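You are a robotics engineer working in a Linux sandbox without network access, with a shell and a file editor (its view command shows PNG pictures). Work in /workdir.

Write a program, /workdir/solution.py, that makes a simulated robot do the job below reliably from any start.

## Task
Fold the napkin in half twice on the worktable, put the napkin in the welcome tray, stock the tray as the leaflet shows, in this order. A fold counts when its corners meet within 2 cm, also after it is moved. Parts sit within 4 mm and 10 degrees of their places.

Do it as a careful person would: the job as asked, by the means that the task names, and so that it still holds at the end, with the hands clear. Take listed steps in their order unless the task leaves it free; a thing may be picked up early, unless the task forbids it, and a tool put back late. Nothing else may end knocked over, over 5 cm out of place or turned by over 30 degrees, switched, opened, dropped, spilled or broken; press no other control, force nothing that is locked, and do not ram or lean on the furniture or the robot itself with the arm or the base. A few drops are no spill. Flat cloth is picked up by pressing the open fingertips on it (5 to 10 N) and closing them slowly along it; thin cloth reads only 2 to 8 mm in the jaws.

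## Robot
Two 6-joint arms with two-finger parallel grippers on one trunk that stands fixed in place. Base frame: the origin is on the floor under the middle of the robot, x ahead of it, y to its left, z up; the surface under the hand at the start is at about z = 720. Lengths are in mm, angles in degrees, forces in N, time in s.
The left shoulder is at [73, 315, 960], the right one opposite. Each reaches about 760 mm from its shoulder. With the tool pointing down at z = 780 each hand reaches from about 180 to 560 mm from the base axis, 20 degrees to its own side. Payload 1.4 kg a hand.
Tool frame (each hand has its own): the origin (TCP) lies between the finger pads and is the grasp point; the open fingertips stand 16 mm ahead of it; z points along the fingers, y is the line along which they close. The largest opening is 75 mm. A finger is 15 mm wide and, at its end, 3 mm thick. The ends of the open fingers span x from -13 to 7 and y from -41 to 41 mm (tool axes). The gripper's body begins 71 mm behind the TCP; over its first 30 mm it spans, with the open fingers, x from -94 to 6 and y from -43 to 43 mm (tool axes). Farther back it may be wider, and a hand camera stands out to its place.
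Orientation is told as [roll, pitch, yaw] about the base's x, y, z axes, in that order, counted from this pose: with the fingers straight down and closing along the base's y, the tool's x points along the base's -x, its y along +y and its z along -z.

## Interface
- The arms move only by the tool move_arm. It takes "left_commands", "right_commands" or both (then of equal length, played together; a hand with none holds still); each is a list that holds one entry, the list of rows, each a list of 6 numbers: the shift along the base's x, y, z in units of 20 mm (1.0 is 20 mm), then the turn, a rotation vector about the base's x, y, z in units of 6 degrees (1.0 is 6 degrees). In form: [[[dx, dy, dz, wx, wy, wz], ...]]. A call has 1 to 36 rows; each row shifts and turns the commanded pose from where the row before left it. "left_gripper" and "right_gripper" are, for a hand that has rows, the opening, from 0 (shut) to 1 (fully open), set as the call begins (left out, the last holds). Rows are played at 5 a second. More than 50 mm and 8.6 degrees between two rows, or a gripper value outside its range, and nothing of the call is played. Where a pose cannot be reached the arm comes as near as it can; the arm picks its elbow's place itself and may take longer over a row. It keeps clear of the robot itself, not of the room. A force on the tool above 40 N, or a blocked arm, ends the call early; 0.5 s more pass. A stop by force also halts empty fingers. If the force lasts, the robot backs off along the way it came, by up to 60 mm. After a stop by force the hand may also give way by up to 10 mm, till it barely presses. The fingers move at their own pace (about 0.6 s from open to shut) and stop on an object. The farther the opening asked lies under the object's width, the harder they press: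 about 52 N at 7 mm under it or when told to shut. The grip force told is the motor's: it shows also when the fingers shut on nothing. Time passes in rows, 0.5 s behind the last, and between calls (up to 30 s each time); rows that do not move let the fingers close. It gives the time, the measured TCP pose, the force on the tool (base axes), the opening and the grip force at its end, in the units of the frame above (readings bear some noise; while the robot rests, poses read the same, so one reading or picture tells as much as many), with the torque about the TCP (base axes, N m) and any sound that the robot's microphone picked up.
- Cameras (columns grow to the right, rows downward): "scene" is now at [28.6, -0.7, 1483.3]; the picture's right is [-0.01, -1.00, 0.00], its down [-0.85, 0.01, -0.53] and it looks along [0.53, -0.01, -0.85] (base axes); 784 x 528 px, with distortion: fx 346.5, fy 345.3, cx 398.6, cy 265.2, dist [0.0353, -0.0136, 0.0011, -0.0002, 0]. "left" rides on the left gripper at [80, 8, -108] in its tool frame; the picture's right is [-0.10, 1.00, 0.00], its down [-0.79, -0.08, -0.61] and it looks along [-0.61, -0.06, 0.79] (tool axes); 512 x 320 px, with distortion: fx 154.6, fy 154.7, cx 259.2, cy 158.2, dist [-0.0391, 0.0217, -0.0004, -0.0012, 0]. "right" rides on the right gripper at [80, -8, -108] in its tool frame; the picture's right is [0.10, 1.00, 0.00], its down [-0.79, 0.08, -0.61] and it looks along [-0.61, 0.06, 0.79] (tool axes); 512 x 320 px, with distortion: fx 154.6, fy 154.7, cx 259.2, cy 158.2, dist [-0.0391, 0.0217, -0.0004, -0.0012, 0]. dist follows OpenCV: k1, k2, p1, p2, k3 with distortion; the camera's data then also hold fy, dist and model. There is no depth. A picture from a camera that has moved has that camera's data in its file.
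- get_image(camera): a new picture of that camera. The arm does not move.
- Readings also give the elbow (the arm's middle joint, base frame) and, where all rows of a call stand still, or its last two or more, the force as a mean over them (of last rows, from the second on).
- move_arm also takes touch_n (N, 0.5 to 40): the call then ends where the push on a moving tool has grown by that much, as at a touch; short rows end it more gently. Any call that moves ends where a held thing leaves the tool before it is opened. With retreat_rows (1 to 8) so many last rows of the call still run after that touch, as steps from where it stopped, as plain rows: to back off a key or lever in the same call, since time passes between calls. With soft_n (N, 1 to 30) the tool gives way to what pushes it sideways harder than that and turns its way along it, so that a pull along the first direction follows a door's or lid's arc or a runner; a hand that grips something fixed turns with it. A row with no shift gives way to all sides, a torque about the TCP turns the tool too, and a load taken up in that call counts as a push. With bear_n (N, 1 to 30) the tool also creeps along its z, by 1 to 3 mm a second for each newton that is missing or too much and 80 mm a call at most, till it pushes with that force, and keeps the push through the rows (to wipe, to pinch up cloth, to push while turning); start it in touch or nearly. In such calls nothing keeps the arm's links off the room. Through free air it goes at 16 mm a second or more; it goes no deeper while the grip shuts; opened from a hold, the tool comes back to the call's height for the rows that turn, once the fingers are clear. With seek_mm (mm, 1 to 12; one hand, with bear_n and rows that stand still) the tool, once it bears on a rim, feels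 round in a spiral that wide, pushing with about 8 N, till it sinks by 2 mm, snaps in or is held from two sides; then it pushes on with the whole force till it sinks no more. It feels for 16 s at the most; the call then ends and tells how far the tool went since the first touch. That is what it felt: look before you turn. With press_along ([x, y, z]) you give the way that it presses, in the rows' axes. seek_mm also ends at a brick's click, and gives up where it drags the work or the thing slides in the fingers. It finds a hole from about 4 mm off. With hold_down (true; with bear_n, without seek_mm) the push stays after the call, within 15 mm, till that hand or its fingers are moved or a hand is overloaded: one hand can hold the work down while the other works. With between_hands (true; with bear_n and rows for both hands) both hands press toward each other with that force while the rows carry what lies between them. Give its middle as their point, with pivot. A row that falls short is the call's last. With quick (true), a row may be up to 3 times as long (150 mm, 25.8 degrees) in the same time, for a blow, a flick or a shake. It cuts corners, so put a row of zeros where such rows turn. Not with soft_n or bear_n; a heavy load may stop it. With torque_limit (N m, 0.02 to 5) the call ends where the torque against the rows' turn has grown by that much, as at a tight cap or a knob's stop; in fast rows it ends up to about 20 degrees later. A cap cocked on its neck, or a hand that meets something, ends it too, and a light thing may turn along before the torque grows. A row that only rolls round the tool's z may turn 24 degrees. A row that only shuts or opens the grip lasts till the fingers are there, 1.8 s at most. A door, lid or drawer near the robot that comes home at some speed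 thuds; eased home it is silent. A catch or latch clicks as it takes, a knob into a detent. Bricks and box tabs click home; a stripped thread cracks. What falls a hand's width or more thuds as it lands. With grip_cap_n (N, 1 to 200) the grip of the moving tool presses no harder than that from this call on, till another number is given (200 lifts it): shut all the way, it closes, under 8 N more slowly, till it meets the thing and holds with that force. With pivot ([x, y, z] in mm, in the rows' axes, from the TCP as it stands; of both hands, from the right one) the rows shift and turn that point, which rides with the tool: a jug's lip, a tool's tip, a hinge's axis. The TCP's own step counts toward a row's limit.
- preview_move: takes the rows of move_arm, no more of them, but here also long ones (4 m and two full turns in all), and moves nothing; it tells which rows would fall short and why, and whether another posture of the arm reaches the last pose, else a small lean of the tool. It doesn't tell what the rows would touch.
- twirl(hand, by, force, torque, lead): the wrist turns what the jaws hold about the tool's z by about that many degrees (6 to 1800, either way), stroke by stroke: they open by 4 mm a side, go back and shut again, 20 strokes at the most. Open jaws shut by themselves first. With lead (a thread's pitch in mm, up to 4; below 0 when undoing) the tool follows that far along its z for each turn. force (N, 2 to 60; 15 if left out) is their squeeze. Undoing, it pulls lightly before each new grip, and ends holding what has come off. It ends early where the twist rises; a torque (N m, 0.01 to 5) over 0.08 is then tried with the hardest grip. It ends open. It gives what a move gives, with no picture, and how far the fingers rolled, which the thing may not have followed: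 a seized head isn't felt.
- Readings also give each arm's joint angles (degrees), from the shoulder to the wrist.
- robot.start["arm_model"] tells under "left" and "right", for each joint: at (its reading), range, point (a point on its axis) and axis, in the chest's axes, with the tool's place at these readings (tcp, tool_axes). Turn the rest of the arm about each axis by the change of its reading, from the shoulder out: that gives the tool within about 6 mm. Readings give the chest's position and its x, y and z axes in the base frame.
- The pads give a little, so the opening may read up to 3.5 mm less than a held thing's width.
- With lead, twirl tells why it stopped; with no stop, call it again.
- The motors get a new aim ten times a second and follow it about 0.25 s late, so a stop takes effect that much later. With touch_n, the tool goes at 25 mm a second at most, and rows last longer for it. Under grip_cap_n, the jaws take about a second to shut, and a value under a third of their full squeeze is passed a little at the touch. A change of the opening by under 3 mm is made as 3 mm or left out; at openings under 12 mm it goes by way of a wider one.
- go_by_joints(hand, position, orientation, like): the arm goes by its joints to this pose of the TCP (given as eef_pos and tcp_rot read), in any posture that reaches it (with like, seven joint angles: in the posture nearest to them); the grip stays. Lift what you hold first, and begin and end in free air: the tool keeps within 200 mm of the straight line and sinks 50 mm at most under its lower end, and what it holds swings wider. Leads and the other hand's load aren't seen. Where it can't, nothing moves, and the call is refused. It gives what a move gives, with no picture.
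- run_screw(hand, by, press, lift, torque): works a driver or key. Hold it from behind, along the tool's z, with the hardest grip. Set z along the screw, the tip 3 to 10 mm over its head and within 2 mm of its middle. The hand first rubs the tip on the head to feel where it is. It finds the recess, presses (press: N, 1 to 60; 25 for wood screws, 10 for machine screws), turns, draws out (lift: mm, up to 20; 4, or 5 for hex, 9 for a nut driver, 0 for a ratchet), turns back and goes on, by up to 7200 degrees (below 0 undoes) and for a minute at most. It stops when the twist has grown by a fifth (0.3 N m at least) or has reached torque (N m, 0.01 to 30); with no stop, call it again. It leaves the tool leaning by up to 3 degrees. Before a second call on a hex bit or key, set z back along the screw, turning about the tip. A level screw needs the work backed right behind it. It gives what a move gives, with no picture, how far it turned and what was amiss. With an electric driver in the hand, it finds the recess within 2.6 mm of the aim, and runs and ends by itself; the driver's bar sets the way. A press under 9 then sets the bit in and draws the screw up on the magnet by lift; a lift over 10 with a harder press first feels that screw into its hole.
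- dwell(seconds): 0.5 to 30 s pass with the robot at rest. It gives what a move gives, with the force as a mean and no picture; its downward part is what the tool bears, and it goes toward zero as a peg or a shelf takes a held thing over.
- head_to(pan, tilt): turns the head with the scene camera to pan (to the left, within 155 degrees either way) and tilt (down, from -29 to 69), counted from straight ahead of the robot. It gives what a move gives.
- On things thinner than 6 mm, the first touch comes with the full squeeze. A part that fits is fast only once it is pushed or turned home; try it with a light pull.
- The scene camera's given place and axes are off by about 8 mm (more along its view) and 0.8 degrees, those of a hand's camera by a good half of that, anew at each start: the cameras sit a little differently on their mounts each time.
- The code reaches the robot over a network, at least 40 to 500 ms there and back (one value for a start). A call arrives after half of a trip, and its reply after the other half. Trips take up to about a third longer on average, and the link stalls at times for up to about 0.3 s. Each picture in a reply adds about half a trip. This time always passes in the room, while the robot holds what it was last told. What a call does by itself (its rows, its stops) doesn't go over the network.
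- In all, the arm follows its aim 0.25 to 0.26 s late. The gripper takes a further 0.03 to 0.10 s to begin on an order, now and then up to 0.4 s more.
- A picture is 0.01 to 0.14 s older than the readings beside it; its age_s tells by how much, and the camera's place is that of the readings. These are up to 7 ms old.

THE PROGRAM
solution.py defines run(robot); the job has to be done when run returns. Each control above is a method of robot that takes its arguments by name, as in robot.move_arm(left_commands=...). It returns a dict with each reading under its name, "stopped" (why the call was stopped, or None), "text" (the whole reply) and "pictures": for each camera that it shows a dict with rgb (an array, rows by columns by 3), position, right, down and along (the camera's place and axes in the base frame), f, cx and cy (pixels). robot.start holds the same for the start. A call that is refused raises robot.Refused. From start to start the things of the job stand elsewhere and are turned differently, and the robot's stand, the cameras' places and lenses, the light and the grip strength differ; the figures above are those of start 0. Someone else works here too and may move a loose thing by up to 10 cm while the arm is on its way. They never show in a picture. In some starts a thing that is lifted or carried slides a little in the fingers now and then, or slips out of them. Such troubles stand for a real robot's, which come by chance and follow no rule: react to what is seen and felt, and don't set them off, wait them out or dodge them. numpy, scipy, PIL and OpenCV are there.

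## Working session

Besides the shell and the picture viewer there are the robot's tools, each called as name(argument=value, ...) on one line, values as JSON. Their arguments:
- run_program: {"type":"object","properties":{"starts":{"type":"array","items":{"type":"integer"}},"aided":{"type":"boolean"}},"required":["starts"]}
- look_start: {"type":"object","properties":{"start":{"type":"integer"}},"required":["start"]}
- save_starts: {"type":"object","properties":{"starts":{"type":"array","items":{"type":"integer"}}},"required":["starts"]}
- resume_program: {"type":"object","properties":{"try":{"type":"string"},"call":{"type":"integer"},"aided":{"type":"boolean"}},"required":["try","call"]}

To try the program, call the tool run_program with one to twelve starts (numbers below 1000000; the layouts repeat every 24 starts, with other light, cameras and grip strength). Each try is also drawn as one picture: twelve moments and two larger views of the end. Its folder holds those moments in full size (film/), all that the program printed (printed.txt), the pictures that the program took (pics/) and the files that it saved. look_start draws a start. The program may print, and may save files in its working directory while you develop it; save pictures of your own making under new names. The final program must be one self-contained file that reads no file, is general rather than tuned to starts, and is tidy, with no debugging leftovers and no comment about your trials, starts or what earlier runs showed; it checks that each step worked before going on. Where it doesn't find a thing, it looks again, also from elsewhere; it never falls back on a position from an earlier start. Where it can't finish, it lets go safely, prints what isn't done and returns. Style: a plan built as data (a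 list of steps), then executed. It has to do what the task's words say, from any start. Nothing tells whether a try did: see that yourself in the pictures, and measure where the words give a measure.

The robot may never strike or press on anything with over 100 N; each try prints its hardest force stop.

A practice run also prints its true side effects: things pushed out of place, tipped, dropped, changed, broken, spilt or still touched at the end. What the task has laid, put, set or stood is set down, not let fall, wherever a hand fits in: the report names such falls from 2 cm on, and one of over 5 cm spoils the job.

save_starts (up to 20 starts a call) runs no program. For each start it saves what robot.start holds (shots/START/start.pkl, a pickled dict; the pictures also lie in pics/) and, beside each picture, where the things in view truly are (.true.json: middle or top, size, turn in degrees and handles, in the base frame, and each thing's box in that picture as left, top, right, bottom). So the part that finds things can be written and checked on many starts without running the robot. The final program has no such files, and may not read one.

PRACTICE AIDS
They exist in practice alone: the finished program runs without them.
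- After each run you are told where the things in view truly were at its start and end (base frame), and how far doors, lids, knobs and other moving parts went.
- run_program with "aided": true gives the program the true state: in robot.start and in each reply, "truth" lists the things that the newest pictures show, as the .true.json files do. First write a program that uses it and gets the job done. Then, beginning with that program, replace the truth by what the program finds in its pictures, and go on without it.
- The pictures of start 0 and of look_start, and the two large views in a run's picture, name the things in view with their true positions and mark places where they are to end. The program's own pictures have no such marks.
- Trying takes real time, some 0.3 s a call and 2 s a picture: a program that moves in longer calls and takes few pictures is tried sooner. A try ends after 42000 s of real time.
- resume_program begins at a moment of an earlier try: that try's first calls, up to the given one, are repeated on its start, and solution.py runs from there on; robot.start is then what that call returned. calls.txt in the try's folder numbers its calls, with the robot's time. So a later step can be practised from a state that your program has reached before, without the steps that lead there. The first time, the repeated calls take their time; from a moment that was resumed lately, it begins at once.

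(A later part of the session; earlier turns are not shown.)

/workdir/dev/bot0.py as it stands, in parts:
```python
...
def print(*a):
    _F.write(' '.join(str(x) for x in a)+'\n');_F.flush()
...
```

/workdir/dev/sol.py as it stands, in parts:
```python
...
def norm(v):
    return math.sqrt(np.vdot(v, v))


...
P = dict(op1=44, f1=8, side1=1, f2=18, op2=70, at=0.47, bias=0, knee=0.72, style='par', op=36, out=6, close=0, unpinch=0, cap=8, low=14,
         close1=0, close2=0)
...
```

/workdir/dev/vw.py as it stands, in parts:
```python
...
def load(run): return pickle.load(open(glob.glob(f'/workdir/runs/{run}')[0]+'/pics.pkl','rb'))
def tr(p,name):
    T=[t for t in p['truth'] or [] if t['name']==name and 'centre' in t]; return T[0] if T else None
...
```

run_program(starts=[240,241,242,243,247,248,250,254,255,258,260,261], aided=true)

```text
start 240: the program ran to its end; ended at 1134 s after 409 calls; force stops 0; side effects: none; picture: runs/057_start240/film.png
truly, at the start (base frame, mm): napkin middle [457.0, 40.0, 742.0], its own corners [[462.0, 38.0, 720.0], [503.0, -40.0, 725.0], [401.0, 6.0, 721.0], [464.0, 132.0, 721.0]], 20% lying open; worktable top [660.0, -5.0, 720.0], turned -90.0 degrees; welcome tray top [536.0, -276.0, 726.0], turned 166.0 degrees; welcome tray middle [521.0, -337.0, 734.0], turned 166.0 degrees; schnapps flask middle [333.0, 363.0, 790.0], turned -149.0 degrees; cranberry jam jar middle [661.0, 262.0, 740.0], turned -86.0 degrees; apricot jam jar middle [267.0, 301.0, 740.0], turned 87.0 degrees; little honey jar middle [602.0, 360.0, 753.0], turned -122.0 degrees; pewter cup middle [539.0, 404.0, 751.0], turned 52.0 degrees; pewter cup middle [424.0, 365.0, 751.0], turned -92.0 degrees; souvenir cow bell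 middle [422.0, 285.0, 757.0], turned -92.0 degrees; wooden heart middle [410.0, 481.0, 730.0], turned 179.0 degrees; pantry board middle [463.0, 324.0, 724.0], turned -92.0 degrees
truly, at the end (base frame, mm): napkin middle [443.0, 45.0, 723.0], its own corners [[577.0, -51.0, 721.0], [575.0, 162.0, 721.0], [306.0, 196.0, 721.0], [324.0, -78.0, 721.0]], 83% lying open; worktable top [660.0, -5.0, 720.0], turned -90.0 degrees; welcome tray top [536.0, -276.0, 726.0], turned 166.0 degrees; welcome tray middle [521.0, -337.0, 734.0], turned 166.0 degrees; schnapps flask middle [333.0, 363.0, 790.0], turned -149.0 degrees; cranberry jam jar middle [661.0, 262.0, 740.0], turned -86.0 degrees; apricot jam jar middle [267.0, 301.0, 740.0], turned 87.0 degrees; little honey jar middle [602.0, 360.0, 753.0], turned -122.0 degrees; pewter cup middle [539.0, 404.0, 751.0], turned 52.0 degrees; pewter cup middle [424.0, 365.0, 751.0], turned -92.0 degrees; souvenir cow bell middle [422.0, 285.0, 757.0], turned -92.0 degrees; wooden heart middle [410.0, 481.0, 730.0], turned 179.0 degrees

start 241: the program ran to its end; ended at 604 s after 230 calls; force stops 0; side effects: none; picture: runs/057_start241/film.png
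truly, at the start (base frame, mm): napkin middle [457.0, -60.0, 742.0], its own corners [[462.0, -62.0, 720.0], [503.0, -140.0, 725.0], [401.0, -94.0, 721.0], [464.0, 32.0, 721.0]], 20% lying open; worktable top [660.0, -105.0, 720.0], turned -90.0 degrees; welcome tray top [431.0, -384.0, 726.0], turned -90.0 degrees; welcome tray middle [494.0, -384.0, 734.0], turned -90.0 degrees; schnapps flask middle [609.0, 392.0, 740.0], turned 180.0 degrees; cranberry jam jar middle [654.0, 196.0, 740.0], turned 95.0 degrees; apricot jam jar middle [322.0, 159.0, 753.0], turned 1.0 degrees; little honey jar middle [534.0, 312.0, 753.0], turned -153.0 degrees; pewter cup middle [360.0, 285.0, 751.0], turned 122.0 degrees; pewter cup middle [420.0, 270.0, 751.0], turned -90.0 degrees; souvenir cow bell middle [420.0, 190.0, 757.0], turned -90.0 degrees; wooden heart middle [369.0, 155.0, 759.0], turned 92.0 degrees; pantry board middle [460.0, 230.0, 724.0], turned -90.0 degrees
truly, at the end (base frame, mm): napkin middle [437.0, -395.0, 732.0], its own corners [[375.0, -320.0, 732.0], [399.0, -334.0, 731.0], [363.0, -326.0, 731.0], [370.0, -319.0, 732.0]], 25% lying open; worktable top [660.0, -105.0, 720.0], turned -90.0 degrees; welcome tray top [431.0, -384.0, 726.0], turned -90.0 degrees; welcome tray middle [494.0, -384.0, 734.0], turned -90.0 degrees; schnapps flask middle [609.0, 392.0, 740.0], turned 180.0 degrees; cranberry jam jar middle [654.0, 196.0, 740.0], turned 95.0 degrees; apricot jam jar middle [322.0, 159.0, 753.0], turned 1.0 degrees; little honey jar middle [534.0, 312.0, 753.0], turned -153.0 degrees; pewter cup middle [360.0, 285.0, 751.0], turned 122.0 degrees; pewter cup middle [420.0, 270.0, 751.0], turned -90.0 degrees; souvenir cow bell middle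 [420.0, 190.0, 757.0], turned -90.0 degrees; wooden heart middle [369.0, 155.0, 759.0], turned 92.0 degrees

start 242: the program ran to its end; ended at 1289 s after 488 calls; force stops 0; side effects: none; picture: runs/057_start242/film.png
truly, at the start (base frame, mm): napkin middle [507.0, 90.0, 742.0], its own corners [[512.0, 88.0, 720.0], [553.0, 10.0, 725.0], [451.0, 56.0, 721.0], [514.0, 182.0, 721.0]], 20% lying open; worktable top [710.0, 45.0, 720.0], turned -90.0 degrees; welcome tray top [589.0, -256.0, 726.0], turned 158.0 degrees; welcome tray middle [565.0, -314.0, 734.0], turned 158.0 degrees; schnapps flask middle [622.0, 447.0, 790.0], turned -78.0 degrees; cranberry jam jar middle [638.0, 369.0, 753.0], turned -78.0 degrees; apricot jam jar middle [387.0, 305.0, 753.0], turned -1.0 degrees; little honey jar middle [565.0, 354.0, 753.0], turned -78.0 degrees; pewter cup middle [501.0, 464.0, 751.0], turned 85.0 degrees; pewter cup middle [429.0, 436.0, 751.0], turned -13.0 degrees; souvenir cow bell middle [446.0, 292.0, 757.0], turned 97.0 degrees; wooden heart middle [394.0, 359.0, 759.0], turned -172.0 degrees; pantry board middle [522.0, 386.0, 724.0], turned -78.0 degrees
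truly, at the end (base frame, mm): napkin middle [438.0, 99.0, 723.0], its own corners [[335.0, 217.0, 721.0], [574.0, 242.0, 721.0], [562.0, -51.0, 721.0], [352.0, -40.0, 724.0]], 82% lying open; worktable top [710.0, 45.0, 720.0], turned -90.0 degrees; welcome tray top [589.0, -256.0, 726.0], turned 158.0 degrees; welcome tray middle [565.0, -314.0, 734.0], turned 158.0 degrees; schnapps flask middle [622.0, 447.0, 790.0], turned -78.0 degrees; cranberry jam jar middle [638.0, 369.0, 753.0], turned -78.0 degrees; apricot jam jar middle [387.0, 305.0, 753.0], turned -1.0 degrees; little honey jar middle [565.0, 354.0, 753.0], turned -78.0 degrees; pewter cup middle [501.0, 464.0, 751.0], turned 85.0 degrees; pewter cup middle [429.0, 436.0, 751.0], turned -13.0 degrees; souvenir cow bell middle [446.0, 292.0, 757.0], turned 97.0 degrees; wooden heart middle [394.0, 359.0, 759.0], turned -172.0 degrees

start 243: the program ran to its end; ended at 825 s after 328 calls; force stops 0; side effects: none; picture: runs/057_start243/film.png
truly, at the start (base frame, mm): napkin middle [457.0, 40.0, 742.0], its own corners [[462.0, 38.0, 720.0], [503.0, -40.0, 725.0], [401.0, 6.0, 721.0], [464.0, 132.0, 721.0]], 20% lying open; worktable top [660.0, -5.0, 720.0], turned -90.0 degrees; welcome tray top [536.0, -342.0, 726.0], turned 124.0 degrees; welcome tray middle [484.0, -378.0, 734.0], turned 124.0 degrees; schnapps flask middle [494.0, 492.0, 740.0], turned -1.0 degrees; cranberry jam jar middle [652.0, 255.0, 740.0], turned 93.0 degrees; apricot jam jar middle [351.0, 200.0, 740.0], turned 1.0 degrees; little honey jar middle [495.0, 290.0, 753.0], turned -90.0 degrees; pewter cup middle [495.0, 370.0, 751.0], turned -90.0 degrees; pewter cup middle [367.0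, 412.0, 751.0], turned 123.0 degrees; souvenir cow bell middle [420.0, 290.0, 757.0], turned -90.0 degrees; wooden heart middle [280.0, 363.0, 730.0], turned 129.0 degrees; pantry board middle [460.0, 330.0, 724.0], turned -90.0 degrees
truly, at the end (base frame, mm): napkin middle [461.0, -6.0, 723.0], its own corners [[336.0, -164.0, 722.0], [581.0, -84.0, 731.0], [594.0, 141.0, 721.0], [315.0, 128.0, 721.0]], 84% lying open; worktable top [660.0, -5.0, 720.0], turned -90.0 degrees; welcome tray top [536.0, -342.0, 726.0], turned 124.0 degrees; welcome tray middle [484.0, -378.0, 734.0], turned 124.0 degrees; schnapps flask middle [494.0, 492.0, 740.0], turned -1.0 degrees; cranberry jam jar middle [652.0, 255.0, 740.0], turned 93.0 degrees; apricot jam jar middle [351.0, 200.0, 740.0], turned 1.0 degrees; little honey jar middle [495.0, 290.0, 753.0], turned -90.0 degrees; pewter cup middle [495.0, 370.0, 751.0], turned -90.0 degrees; pewter cup middle [367.0, 412.0, 751.0], turned 123.0 degrees; souvenir cow bell middle [420.0, 290.0, 757.0], turned -90.0 degrees; wooden heart middle [280.0, 363.0, 730.0], turned 129.0 degrees

start 247: the program ran to its end; ended at 922 s after 365 calls; force stops 1, the hardest at 46 N; side effects: none; picture: runs/057_start247/film.png
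truly, at the start (base frame, mm): napkin middle [507.0, -110.0, 742.0], its own corners [[512.0, -112.0, 720.0], [553.0, -190.0, 725.0], [451.0, -144.0, 721.0], [514.0, -18.0, 721.0]], 20% lying open; worktable top [710.0, -155.0, 720.0], turned -90.0 degrees; welcome tray top [506.0, -583.0, 726.0], turned -81.0 degrees; welcome tray middle [568.0, -573.0, 734.0], turned -81.0 degrees; schnapps flask middle [639.0, 242.0, 790.0], turned -35.0 degrees; cranberry jam jar middle [654.0, 165.0, 753.0], turned 92.0 degrees; apricot jam jar middle [378.0, 53.0, 740.0], turned 176.0 degrees; little honey jar middle [547.0, 137.0, 753.0], turned -92.0 degrees; pewter cup middle [408.0, 206.0, 751.0], turned 5.0 degrees; pewter cup middle [549.0, 315.0, 736.0], turned 173.0 degrees; souvenir cow bell middle [472.0, 140.0, 757.0], turned -92.0 degrees; wooden heart middle [413.0, 261.0, 759.0], turned 108.0 degrees; pantry board middle [513.0, 178.0, 724.0], turned -92.0 degrees
truly, at the end (base frame, mm): napkin middle [431.0, -153.0, 723.0], its own corners [[300.0, -307.0, 721.0], [296.0, -42.0, 721.0], [567.0, -1.0, 724.0], [560.0, -285.0, 721.0]], 89% lying open; worktable top [710.0, -155.0, 720.0], turned -90.0 degrees; welcome tray top [506.0, -583.0, 726.0], turned -81.0 degrees; welcome tray middle [568.0, -573.0, 734.0], turned -81.0 degrees; schnapps flask middle [639.0, 242.0, 790.0], turned -35.0 degrees; cranberry jam jar middle [654.0, 165.0, 753.0], turned 92.0 degrees; apricot jam jar middle [404.0, 51.0, 740.0], turned 176.0 degrees; little honey jar middle [547.0, 137.0, 753.0], turned -92.0 degrees; pewter cup middle [408.0, 206.0, 751.0], turned 5.0 degrees; pewter cup middle [549.0, 315.0, 736.0], turned 173.0 degrees; souvenir cow bell middle [472.0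, 140.0, 757.0], turned -92.0 degrees; wooden heart middle [413.0, 261.0, 759.0], turned 108.0 degrees

start 248: the program ran to its end; ended at 881 s after 368 calls; force stops 0; side effects: none; picture: runs/057_start248/film.png
truly, at the start (base frame, mm): napkin middle [457.0, -110.0, 742.0], its own corners [[462.0, -112.0, 720.0], [503.0, -190.0, 725.0], [401.0, -144.0, 721.0], [464.0, -18.0, 721.0]], 20% lying open; worktable top [660.0, -155.0, 720.0], turned -90.0 degrees; welcome tray top [424.0, -521.0, 726.0], turned -109.0 degrees; welcome tray middle [484.0, -542.0, 734.0], turned -109.0 degrees; schnapps flask middle [545.0, 251.0, 790.0], turned -126.0 degrees; cranberry jam jar middle [601.0, 118.0, 753.0], turned 89.0 degrees; apricot jam jar middle [313.0, 124.0, 753.0], turned -146.0 degrees; little honey jar middle [595.0, 184.0, 753.0], turned -83.0 degrees; pewter cup middle [263.0, 209.0, 736.0], turned -89.0 degrees; pewter cup middle [462.0, 259.0, 751.0], turned -26.0 degrees; souvenir cow bell middle [420.0, 140.0, 757.0], turned -90.0 degrees; wooden heart middle [370.0, 313.0, 730.0], turned 179.0 degrees; pantry board middle [460.0, 180.0, 724.0], turned -90.0 degrees
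truly, at the end (base frame, mm): napkin middle [479.0, -93.0, 723.0], its own corners [[551.0, -249.0, 725.0], [336.0, -229.0, 726.0], [357.0, 65.0, 721.0], [586.0, 25.0, 721.0]], 82% lying open; worktable top [660.0, -155.0, 720.0], turned -90.0 degrees; welcome tray top [424.0, -521.0, 726.0], turned -109.0 degrees; welcome tray middle [484.0, -542.0, 734.0], turned -109.0 degrees; schnapps flask middle [547.0, 252.0, 790.0], turned -127.0 degrees; cranberry jam jar middle [601.0, 118.0, 753.0], turned 88.0 degrees; apricot jam jar middle [313.0, 126.0, 753.0], turned -147.0 degrees; little honey jar middle [596.0, 184.0, 753.0], turned -83.0 degrees; pewter cup middle [263.0, 209.0, 736.0], turned -89.0 degrees; pewter cup middle [464.0, 260.0, 751.0], turned -27.0 degrees; souvenir cow bell middle [421.0, 142.0, 757.0], turned -90.0 degrees; wooden heart middle [370.0, 313.0, 730.0], turned 179.0 degrees

start 250: the program ran to its end; ended at 939 s after 336 calls; force stops 2, the hardest at 51 N; side effects: none; picture: runs/057_start250/film.png
truly, at the start (base frame, mm): napkin middle [507.0, -10.0, 742.0], its own corners [[512.0, -12.0, 720.0], [553.0, -90.0, 725.0], [451.0, -44.0, 721.0], [514.0, 82.0, 721.0]], 20% lying open; worktable top [710.0, -55.0, 720.0], turned -90.0 degrees; welcome tray top [593.0, -430.0, 726.0], turned 83.0 degrees; welcome tray middle [530.0, -422.0, 734.0], turned 83.0 degrees; schnapps flask middle [624.0, 436.0, 740.0], turned 179.0 degrees; cranberry jam jar middle [652.0, 237.0, 753.0], turned -150.0 degrees; apricot jam jar middle [380.0, 210.0, 753.0], turned -137.0 degrees; little honey jar middle [545.0, 240.0, 753.0], turned -90.0 degrees; pewter cup middle [712.0, 300.0, 736.0], turned -105.0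 degrees; pewter cup middle [471.0, 343.0, 751.0], turned 57.0 degrees; souvenir cow bell middle [314.0, 311.0, 736.0], turned -90.0 degrees; wooden heart middle [353.0, 429.0, 730.0], turned -170.0 degrees; pantry board middle [510.0, 280.0, 724.0], turned -90.0 degrees
truly, at the end (base frame, mm): napkin middle [510.0, -17.0, 725.0], its own corners [[646.0, -107.0, 725.0], [384.0, -157.0, 721.0], [409.0, 46.0, 721.0], [648.0, 71.0, 721.0]], 67% lying open; worktable top [710.0, -55.0, 720.0], turned -90.0 degrees; welcome tray top [593.0, -430.0, 726.0], turned 83.0 degrees; welcome tray middle [530.0, -422.0, 734.0], turned 83.0 degrees; schnapps flask middle [624.0, 436.0, 740.0], turned 179.0 degrees; cranberry jam jar middle [652.0, 237.0, 753.0], turned -150.0 degrees; apricot jam jar middle [380.0, 210.0, 753.0], turned -137.0 degrees; little honey jar middle [545.0, 240.0, 753.0], turned -90.0 degrees; pewter cup middle [712.0, 300.0, 736.0], turned -105.0 degrees; pewter cup middle [471.0, 343.0, 751.0], turned 57.0 degrees; souvenir cow bell middle [314.0, 311.0, 736.0], turned -90.0 degrees; wooden heart middle [353.0, 429.0, 730.0], turned -170.0 degrees

start 254: the program ran to its end; ended at 2085 s after 713 calls; force stops 0; side effects: none; picture: runs/057_start254/film.png
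truly, at the start (base frame, mm): napkin middle [407.0, 90.0, 742.0], its own corners [[412.0, 88.0, 720.0], [453.0, 10.0, 725.0], [351.0, 56.0, 721.0], [414.0, 182.0, 721.0]], 20% lying open; worktable top [610.0, 45.0, 720.0], turned -90.0 degrees; welcome tray top [616.0, -349.0, 726.0], turned 78.0 degrees; welcome tray middle [554.0, -336.0, 734.0], turned 78.0 degrees; schnapps flask middle [561.0, 532.0, 740.0], turned -4.0 degrees; cranberry jam jar middle [539.0, 293.0, 753.0], turned -7.0 degrees; apricot jam jar middle [273.0, 306.0, 753.0], turned 5.0 degrees; little honey jar middle [439.0, 336.0, 753.0], turned -92.0 degrees; pewter cup middle [518.0, 502.0, 736.0], turned 0.0 degrees; pewter cup middle [367.0, 419.0, 751.0], turned -92.0 degrees; souvenir cow bell middle [265.0, 375.0, 757.0], turned -2.0 degrees; wooden heart middle [297.0, 422.0, 759.0], turned -92.0 degrees; pantry board middle [405.0, 378.0, 724.0], turned -92.0 degrees
truly, at the end (base frame, mm): napkin middle [400.0, -41.0, 723.0], its own corners [[266.0, -143.0, 721.0], [252.0, 91.0, 722.0], [527.0, 107.0, 735.0], [529.0, -157.0, 721.0]], 81% lying open; worktable top [610.0, 45.0, 720.0], turned -90.0 degrees; welcome tray top [616.0, -349.0, 726.0], turned 78.0 degrees; welcome tray middle [554.0, -336.0, 734.0], turned 78.0 degrees; schnapps flask middle [561.0, 532.0, 740.0], turned -4.0 degrees; cranberry jam jar middle [539.0, 293.0, 753.0], turned -7.0 degrees; apricot jam jar middle [273.0, 306.0, 753.0], turned 5.0 degrees; little honey jar middle [439.0, 336.0, 753.0], turned -92.0 degrees; pewter cup middle [518.0, 502.0, 736.0], turned 0.0 degrees; pewter cup middle [367.0, 419.0, 751.0], turned -92.0 degrees; souvenir cow bell middle [265.0, 375.0, 757.0],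 turned -2.0 degrees; wooden heart middle [297.0, 422.0, 759.0], turned -92.0 degrees; pantry board middle [405.0, 378.0, 724.0], turned -92.0 degrees

start 255: the program ran to its end; ended at 848 s after 349 calls; force stops 0; side effects: none; picture: runs/057_start255/film.png
truly, at the start (base frame, mm): napkin middle [507.0, -60.0, 742.0], its own corners [[512.0, -62.0, 720.0], [553.0, -140.0, 725.0], [451.0, -94.0, 721.0], [514.0, 32.0, 721.0]], 20% lying open; worktable top [710.0, -105.0, 720.0], turned -90.0 degrees; welcome tray top [545.0, -476.0, 726.0], turned -4.0 degrees; welcome tray middle [549.0, -413.0, 734.0], turned -4.0 degrees; schnapps flask middle [635.0, 318.0, 790.0], turned -113.0 degrees; cranberry jam jar middle [474.0, 312.0, 753.0], turned -102.0 degrees; apricot jam jar middle [382.0, 152.0, 753.0], turned -159.0 degrees; little honey jar middle [563.0, 196.0, 753.0], turned -88.0 degrees; pewter cup middle [379.0, 249.0, 751.0], turned -171.0 degrees; pewter cup middle [551.0, 310.0, 751.0], turned 51.0 degrees; souvenir cow bell middle [488.0, 194.0, 757.0], turned -88.0 degrees; wooden heart middle [405.0, 305.0, 759.0], turned -119.0 degrees; pantry board middle [526.0, 235.0, 724.0], turned -88.0 degrees
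truly, at the end (base frame, mm): napkin middle [507.0, -41.0, 724.0], its own corners [[620.0, 122.0, 721.0], [368.0, 68.0, 720.0], [423.0, -205.0, 721.0], [614.0, -134.0, 728.0]], 81% lying open; worktable top [710.0, -105.0, 720.0], turned -90.0 degrees; welcome tray top [545.0, -476.0, 726.0], turned -4.0 degrees; welcome tray middle [549.0, -413.0, 734.0], turned -4.0 degrees; schnapps flask middle [635.0, 318.0, 790.0], turned -113.0 degrees; cranberry jam jar middle [474.0, 312.0, 753.0], turned -102.0 degrees; apricot jam jar middle [382.0, 152.0, 753.0], turned -159.0 degrees; little honey jar middle [563.0, 196.0, 753.0], turned -88.0 degrees; pewter cup middle [379.0, 249.0, 751.0], turned -171.0 degrees; pewter cup middle [551.0, 310.0, 751.0], turned 51.0 degrees; souvenir cow bell middle [488.0, 194.0, 757.0], turned -88.0 degrees; wooden heart middle [405.0, 305.0, 759.0], turned -119.0 degrees

start 258: the program ran to its end; ended at 670 s after 270 calls; force stops 0; side effects: none; picture: runs/057_start258/film.png
truly, at the start (base frame, mm): napkin middle [457.0, 40.0, 742.0], its own corners [[462.0, 38.0, 720.0], [503.0, -40.0, 725.0], [401.0, 6.0, 721.0], [464.0, 132.0, 721.0]], 20% lying open; worktable top [660.0, -5.0, 720.0], turned -90.0 degrees; welcome tray top [477.0, -402.0, 726.0], turned 14.0 degrees; welcome tray middle [462.0, -341.0, 734.0], turned 14.0 degrees; schnapps flask middle [398.0, 492.0, 740.0], turned 4.0 degrees; cranberry jam jar middle [559.0, 401.0, 753.0], turned 155.0 degrees; apricot jam jar middle [326.0, 255.0, 753.0], turned -78.0 degrees; little honey jar middle [495.0, 294.0, 753.0], turned -88.0 degrees; pewter cup middle [492.0, 374.0, 751.0], turned -88.0 degrees; pewter cup middle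 [601.0, 328.0, 751.0], turned -132.0 degrees; souvenir cow bell middle [420.0, 291.0, 757.0], turned -88.0 degrees; wooden heart middle [339.0, 343.0, 759.0], turned 8.0 degrees; pantry board middle [458.0, 332.0, 724.0], turned -88.0 degrees
truly, at the end (base frame, mm): napkin middle [482.0, -405.0, 731.0], its own corners [[402.0, -357.0, 742.0], [406.0, -352.0, 737.0], [403.0, -346.0, 727.0], [400.0, -352.0, 727.0]], 26% lying open; worktable top [660.0, -5.0, 720.0], turned -90.0 degrees; welcome tray top [477.0, -402.0, 726.0], turned 14.0 degrees; welcome tray middle [462.0, -341.0, 734.0], turned 14.0 degrees; schnapps flask middle [398.0, 492.0, 740.0], turned 4.0 degrees; cranberry jam jar middle [559.0, 401.0, 753.0], turned 155.0 degrees; apricot jam jar middle [326.0, 255.0, 753.0], turned -78.0 degrees; little honey jar middle [495.0, 294.0, 753.0], turned -88.0 degrees; pewter cup middle [492.0, 374.0, 751.0], turned -88.0 degrees; pewter cup middle [601.0, 328.0, 751.0], turned -132.0 degrees; souvenir cow bell middle [420.0, 291.0, 757.0], turned -88.0 degrees; wooden heart middle [339.0, 343.0, 759.0], turned 8.0 degrees

start 260: the program ran to its end; ended at 885 s after 320 calls; force stops 0; side effects: none; picture: runs/057_start260/film.png
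truly, at the start (base frame, mm): napkin middle [507.0, -110.0, 742.0], its own corners [[512.0, -112.0, 720.0], [553.0, -190.0, 725.0], [451.0, -144.0, 721.0], [514.0, -18.0, 721.0]], 20% lying open; worktable top [710.0, -155.0, 720.0], turned -90.0 degrees; welcome tray top [565.0, -354.0, 726.0], turned 177.0 degrees; welcome tray middle [562.0, -417.0, 734.0], turned 177.0 degrees; schnapps flask middle [637.0, 217.0, 790.0], turned -96.0 degrees; cranberry jam jar middle [645.0, 45.0, 740.0], turned 170.0 degrees; apricot jam jar middle [401.0, 195.0, 753.0], turned -173.0 degrees; little honey jar middle [554.0, 145.0, 753.0], turned -96.0 degrees; pewter cup middle [561.0, 312.0, 736.0], turned -4.0 degrees; pewter cup middle [487.0, 232.0, 751.0], turned -96.0 degrees; souvenir cow bell middle [479.0, 153.0, 757.0], turned -96.0 degrees; wooden heart middle [435.0, 268.0, 759.0], turned -135.0 degrees; pantry board middle [523.0, 189.0, 724.0], turned -96.0 degrees
truly, at the end (base frame, mm): napkin middle [377.0, -27.0, 727.0], its own corners [[387.0, 162.0, 730.0], [350.0, 17.0, 721.0], [303.0, -184.0, 721.0], [481.0, -74.0, 721.0]], 49% lying open; worktable top [710.0, -155.0, 720.0], turned -90.0 degrees; welcome tray top [565.0, -354.0, 726.0], turned 177.0 degrees; welcome tray middle [562.0, -417.0, 734.0], turned 177.0 degrees; schnapps flask middle [637.0, 217.0, 790.0], turned -96.0 degrees; cranberry jam jar middle [620.0, 49.0, 740.0], turned 170.0 degrees; apricot jam jar middle [401.0, 195.0, 753.0], turned -173.0 degrees; little honey jar middle [554.0, 145.0, 753.0], turned -96.0 degrees; pewter cup middle [561.0, 312.0, 736.0], turned -4.0 degrees; pewter cup middle [487.0, 232.0, 751.0], turned -96.0 degrees; souvenir cow bell middle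 [479.0, 153.0, 757.0], turned -96.0 degrees; wooden heart middle [435.0, 268.0, 759.0], turned -135.0 degrees

start 261: the program ran to its end; ended at 735 s after 247 calls; force stops 1, the hardest at 54 N; side effects: none; picture: runs/057_start261/film.png
truly, at the start (base frame, mm): napkin middle [457.0, 90.0, 742.0], its own corners [[462.0, 88.0, 720.0], [503.0, 10.0, 725.0], [401.0, 56.0, 721.0], [464.0, 182.0, 721.0]], 20% lying open; worktable top [660.0, 45.0, 720.0], turned -90.0 degrees; welcome tray top [414.0, -233.0, 726.0], turned -84.0 degrees; welcome tray middle [476.0, -227.0, 734.0], turned -84.0 degrees; schnapps flask middle [650.0, 537.0, 740.0], turned -29.0 degrees; cranberry jam jar middle [659.0, 307.0, 740.0], turned 88.0 degrees; apricot jam jar middle [350.0, 340.0, 753.0], turned -90.0 degrees; little honey jar middle [495.0, 340.0, 753.0], turned -90.0 degrees; pewter cup middle [505.0, 513.0, 736.0], turned -2.0 degrees; pewter cup middle [420.0, 420.0, 751.0], turned -90.0 degrees; souvenir cow bell middle [420.0, 340.0, 757.0], turned -90.0 degrees; wooden heart middle [328.0, 401.0, 759.0], turned -170.0 degrees; pantry board middle [460.0, 380.0, 724.0], turned -90.0 degrees
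truly, at the end (base frame, mm): napkin middle [572.0, 76.0, 732.0], its own corners [[562.0, 256.0, 726.0], [566.0, 87.0, 732.0], [554.0, -44.0, 729.0], [528.0, 1.0, 728.0]], 22% lying open; worktable top [660.0, 45.0, 720.0], turned -90.0 degrees; welcome tray top [414.0, -233.0, 726.0], turned -84.0 degrees; welcome tray middle [476.0, -227.0, 734.0], turned -84.0 degrees; schnapps flask middle [650.0, 537.0, 740.0], turned -29.0 degrees; cranberry jam jar middle [659.0, 307.0, 740.0], turned 88.0 degrees; apricot jam jar middle [350.0, 340.0, 753.0], turned -90.0 degrees; little honey jar middle [495.0, 340.0, 753.0], turned -90.0 degrees; pewter cup middle [505.0, 513.0, 736.0], turned -2.0 degrees; pewter cup middle [420.0, 420.0, 751.0], turned -90.0 degrees; souvenir cow bell middle [420.0, 340.0, 757.0], turned -90.0 degrees; wooden heart middle [328.0, 401.0, 759.0], turned -170.0 degrees; pantry board middle [460.0, 380.0, 724.0], turned -90.0 degrees
```

```bash
cd /workdir/dev; cat > t42.py <<'E'
from vw import *
import re
for r in sorted(glob.glob(f'/workdir/runs/{sys.argv[1]}_*')):
    L=[p for p in load(r.split('/')[-1]) if p.get('what')]; o=r[-3:]+': '
    for p in L:
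        t=tr(p,'napkin'); oc=np.array(t['own_corners']); g=[round(norm(oc[i]-oc[j])) for i,j in ((0,1),(2,3),(1,2),(3,0),(0,2),(1,3))]
        if p['what']=='spread':
            o+=f"{int(t['lies_open']*100)}"
            if 'pinches' in p:
                q=p['pinches']; P=p['P']; k=q[0].opening
                o+=('1' if len(q)==1 else '')+('-o ' if k==50 else f"-p{P['out']}{'l'*(P['close']>0)}{'u'*P['unpinch']} " if k==P['op'] else f"-F{k}{'l'*(P['close1']>0)}s{P['side1']} ")
            else: o+='? '
        elif p['what']=='fold1': o+=f"H{sorted(g)[:2]} "
        else: o+=f"{p['what']}{g} "
    print(o)
E
python t42.py 057; grep -h "TROUBLE\|stopped" ../runs/057_*/log.txt | sed 's/^\[[^]]*\]//' | cut -c1-70 | sed 's/[0-9.]\+/#/g' | sort | uniq -c | sort -rn | head -14
```

```text
240: 20-o 57-o 72-o 88-p6u 88-p11u 88-p11 85-p11l 88-p11 84-p6 83-p6u 87-o 83-p6lu 83-p11l 83-p11lu 83-p6u 83-p11l 83-p11l 83-p11 83-p11 83-p11l 83-p11lu 83-p11lu 83-p11 83-p6u 83-p11lu 83? 
241: 20-o 49-o 82-p6l 25-o 471-o 36-o 60-p6u 80-p6 92-F44s1 H[22, 25] fold2[31, 8, 37, 24, 32, 31] tray[28, 10, 37, 5, 13, 33] 
242: 20-o 78-p6l 78-p11lu 78-p6 78-p11lu 78-p11l 75-o 81-p6 92-p11u 94-o 91-p11l 95-p11u 89-p11 87-p11l 82-p11u 83-p6l 82-p6u 82-p6 82-p11l 82-p11u 82-p6l 82-p11l 82-p6l 82-p6 82-p11u 82-p6l 82-p11 82-p6u 82-p6lu 82-p11 82-p11lu 82? 
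243: 20-o 59-p6lu 59-p6l 561-o 34-o 59-o 59-o 70-p6 67-o 72-p11lu 72-o 72-p11 81-p6u 80-p11lu 84-p11lu 80-o 90-p11l 86-p11u 84? 
247: 20-o 63-p6u 86-p6l 86-p11 86-p6l 86-p11 86-p11lu 86-p6u 86-p11u 86-p11l 86-p6l 85-p11u 84-p11u 83-p11u 91-F62s-1 H[9, 27] 41-o 51-o 66-p11l 68-p6 86-p6lu 90-p11l 89? 
248: 20-o 50-o 49-o 90-F62ls-1 77-p11lu 79-p6l 90-p11u 85-p11l 82-p6u 89-p6 81-o 93-p11l 81-p6u 79-p6l 76-p6 79-p11lu 77-p6l 80-p6u 95-p11u 82? 
250: 20-o 56-o 86-p11 86-p11u 84-o 88-p11u 88-p11l 90-p6lu 90-p11l 87-p6 88-p11l 89-p11 88-p11 91-p6 95-F44ls-1 91-o 93-p11u 60-o 67? 
254: 20-o 77-p6l 77-o 67-o 81-p6u 81-p6l 81-p11lu 81-p6lu 81-p6 81-p11lu 81-p11l 81-p11u 81-p11 81-p6 81-p6l 81-p11u 81-p11 81-p6 81-p11 81-p6lu 81-p6lu 81-p6lu 81-p11 81-p6u 81-p11lu 81-p6lu 81-p6l 81-p6lu 81-p6l 81-p6 81-p6u 81-p6lu 81-p6u 81-p6lu 81-p6l 81-p11lu 81-p11l 81-p11u 81-p11 81-p11u 81-p6u 81-p11 81-p6l 81-p11 81-p6lu 81-p11lu 81-p6l 81-p6lu 81-p11l 81-p6 81-p6lu 81-p6 81-p6u 81-p11lu 81-p6u 81-p11l 81-p11 81-p11l 81-p11l 81-p11l 81-p11l 81-p6lu 81-p11l 81-p11l 81-p11 81-p11l 81-p11 81-p6lu 81-p11u 81-p11 81-p11lu 81-p6u 81-p11l 81? 
255: 20-o 56-p6lu 60-o 87-p11l 85-o 71-p11 78-p11l 83-p11l 82-p6l 78-o 79-p6l 80-p11lu 82-p11u 78-p11u 84-o 85-p11u 86-o 81? 
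258: 20-o 56-o 92-F44ls1 H[5, 8] fold2[43, 5, 16, 38, 43, 14] tray[38, 11, 13, 27, 36, 13] 231-o 24-o 28-o 34-o 68-o 92-F44s1 H[3, 16] fold2[5, 6, 12, 17, 16, 13] tray[8, 7, 12, 16, 19, 12] 
260: 201-o 38-o 42-o 621-o 401-o 461-o 481-o 451-o 391-o 37-o 63-p11 83-p11lu 84-o 69-p6lu 671-o 33-o 49? 
261: 20-o 60-p11 70-o 72-p6u 87-p6u 79-p6u 65-p11 561-o 36-o 34-o 26-o 22? 
     79  TROUBLE a hand fell short of its way [#, #]
     30  TROUBLE the right hand cannot reach [ # -#  #] [#, #]
     15  TROUBLE the napkin is not in the fingers [#, #]
     15     stopped stopped in row # (right hand): the held thing left the too
     15     ! stopped in row # (right hand): the held thing left the tool; the
     14  TROUBLE the fingers jammed on the table [#, #]
     13     stopped stopped in row # (left hand): the held thing left the tool
     13     ! stopped in row # (left hand): the held thing left the tool; the 
      7  TROUBLE the left hand cannot reach [# # #] [#, #]
      5  TROUBLE the right hand cannot reach [# -# #] [#, #]
      4  TROUBLE stopped in row # (right hand): the held thing left the tool; 
      3  TROUBLE stopped in row # (left hand): the held thing left the tool; t
      2  TROUBLE the napkin is not in the fingers ['    self#check_held(poses)
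      2  TROUBLE stopped in row # (left hand): the force on the tool passed it
```

```bash
cd /workdir; ls; ls dev dev/src; wc -l dev/src/*.py
```

```text
dev
pics
runs
shots
solution.py
start0
dev:
__pycache__
a.png
b.png
base.py
bot0.py
build.py
cl.py
cloths.pkl
edge.py
foldx.py
fric.py
fric2.py
hs.py
kin0.py
m0.png
m1.png
m2.png
m3.png
mock.py
mont.py
o.txt
p_cal.py
p_d1.py
p_d2.py
p_d3.py
p_f2.py
p_fold.py
p_gt.py
p_k.py
p_lab.py
p_lab2.py
p_lab3.py
p_p1.py
p_pt.py
p_ridge.py
p_rv.py
p_sw.py
p_tn.py
reach.py
rect.py
reg.py
reg19.pkl
reg2.pkl
reg44.pkl
reg8.pkl
sm.sh
sm2.py
sol.py
src
src_old1
src_old2
src_old3
src_old4
t1.py
t10.py
t11.py
t12.py
t13.py
t14.py
t15.py
t16.py
t17.py
t18.py
t19.py
t2.py
t20.py
t21.py
t22.py
t23.py
t24.py
t25.py
t26.py
t27.py
t28.py
t29.py
t3.py
t30.py
t31.py
t32.py
t33.py
t34.py
t35.py
t36.py
t37.py
t38.py
t39.py
t4.py
t40.py
t41.py
t42.py
t5.py
t6.py
t7.py
t8.py
t9.py
tips.py
truth.txt
variants.txt
vw.py

dev/src:
a_geometry.py
b_table.py
c_arms.py
d_room.py
e_tray.py
g_cloth.py
k_hands.py
m_napkin.py
  216 dev/src/a_geometry.py
  159 dev/src/b_table.py
  344 dev/src/c_arms.py
   48 dev/src/d_room.py
   31 dev/src/e_tray.py
  158 dev/src/g_cloth.py
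  122 dev/src/k_hands.py
  434 dev/src/m_napkin.py
 1512 total
```

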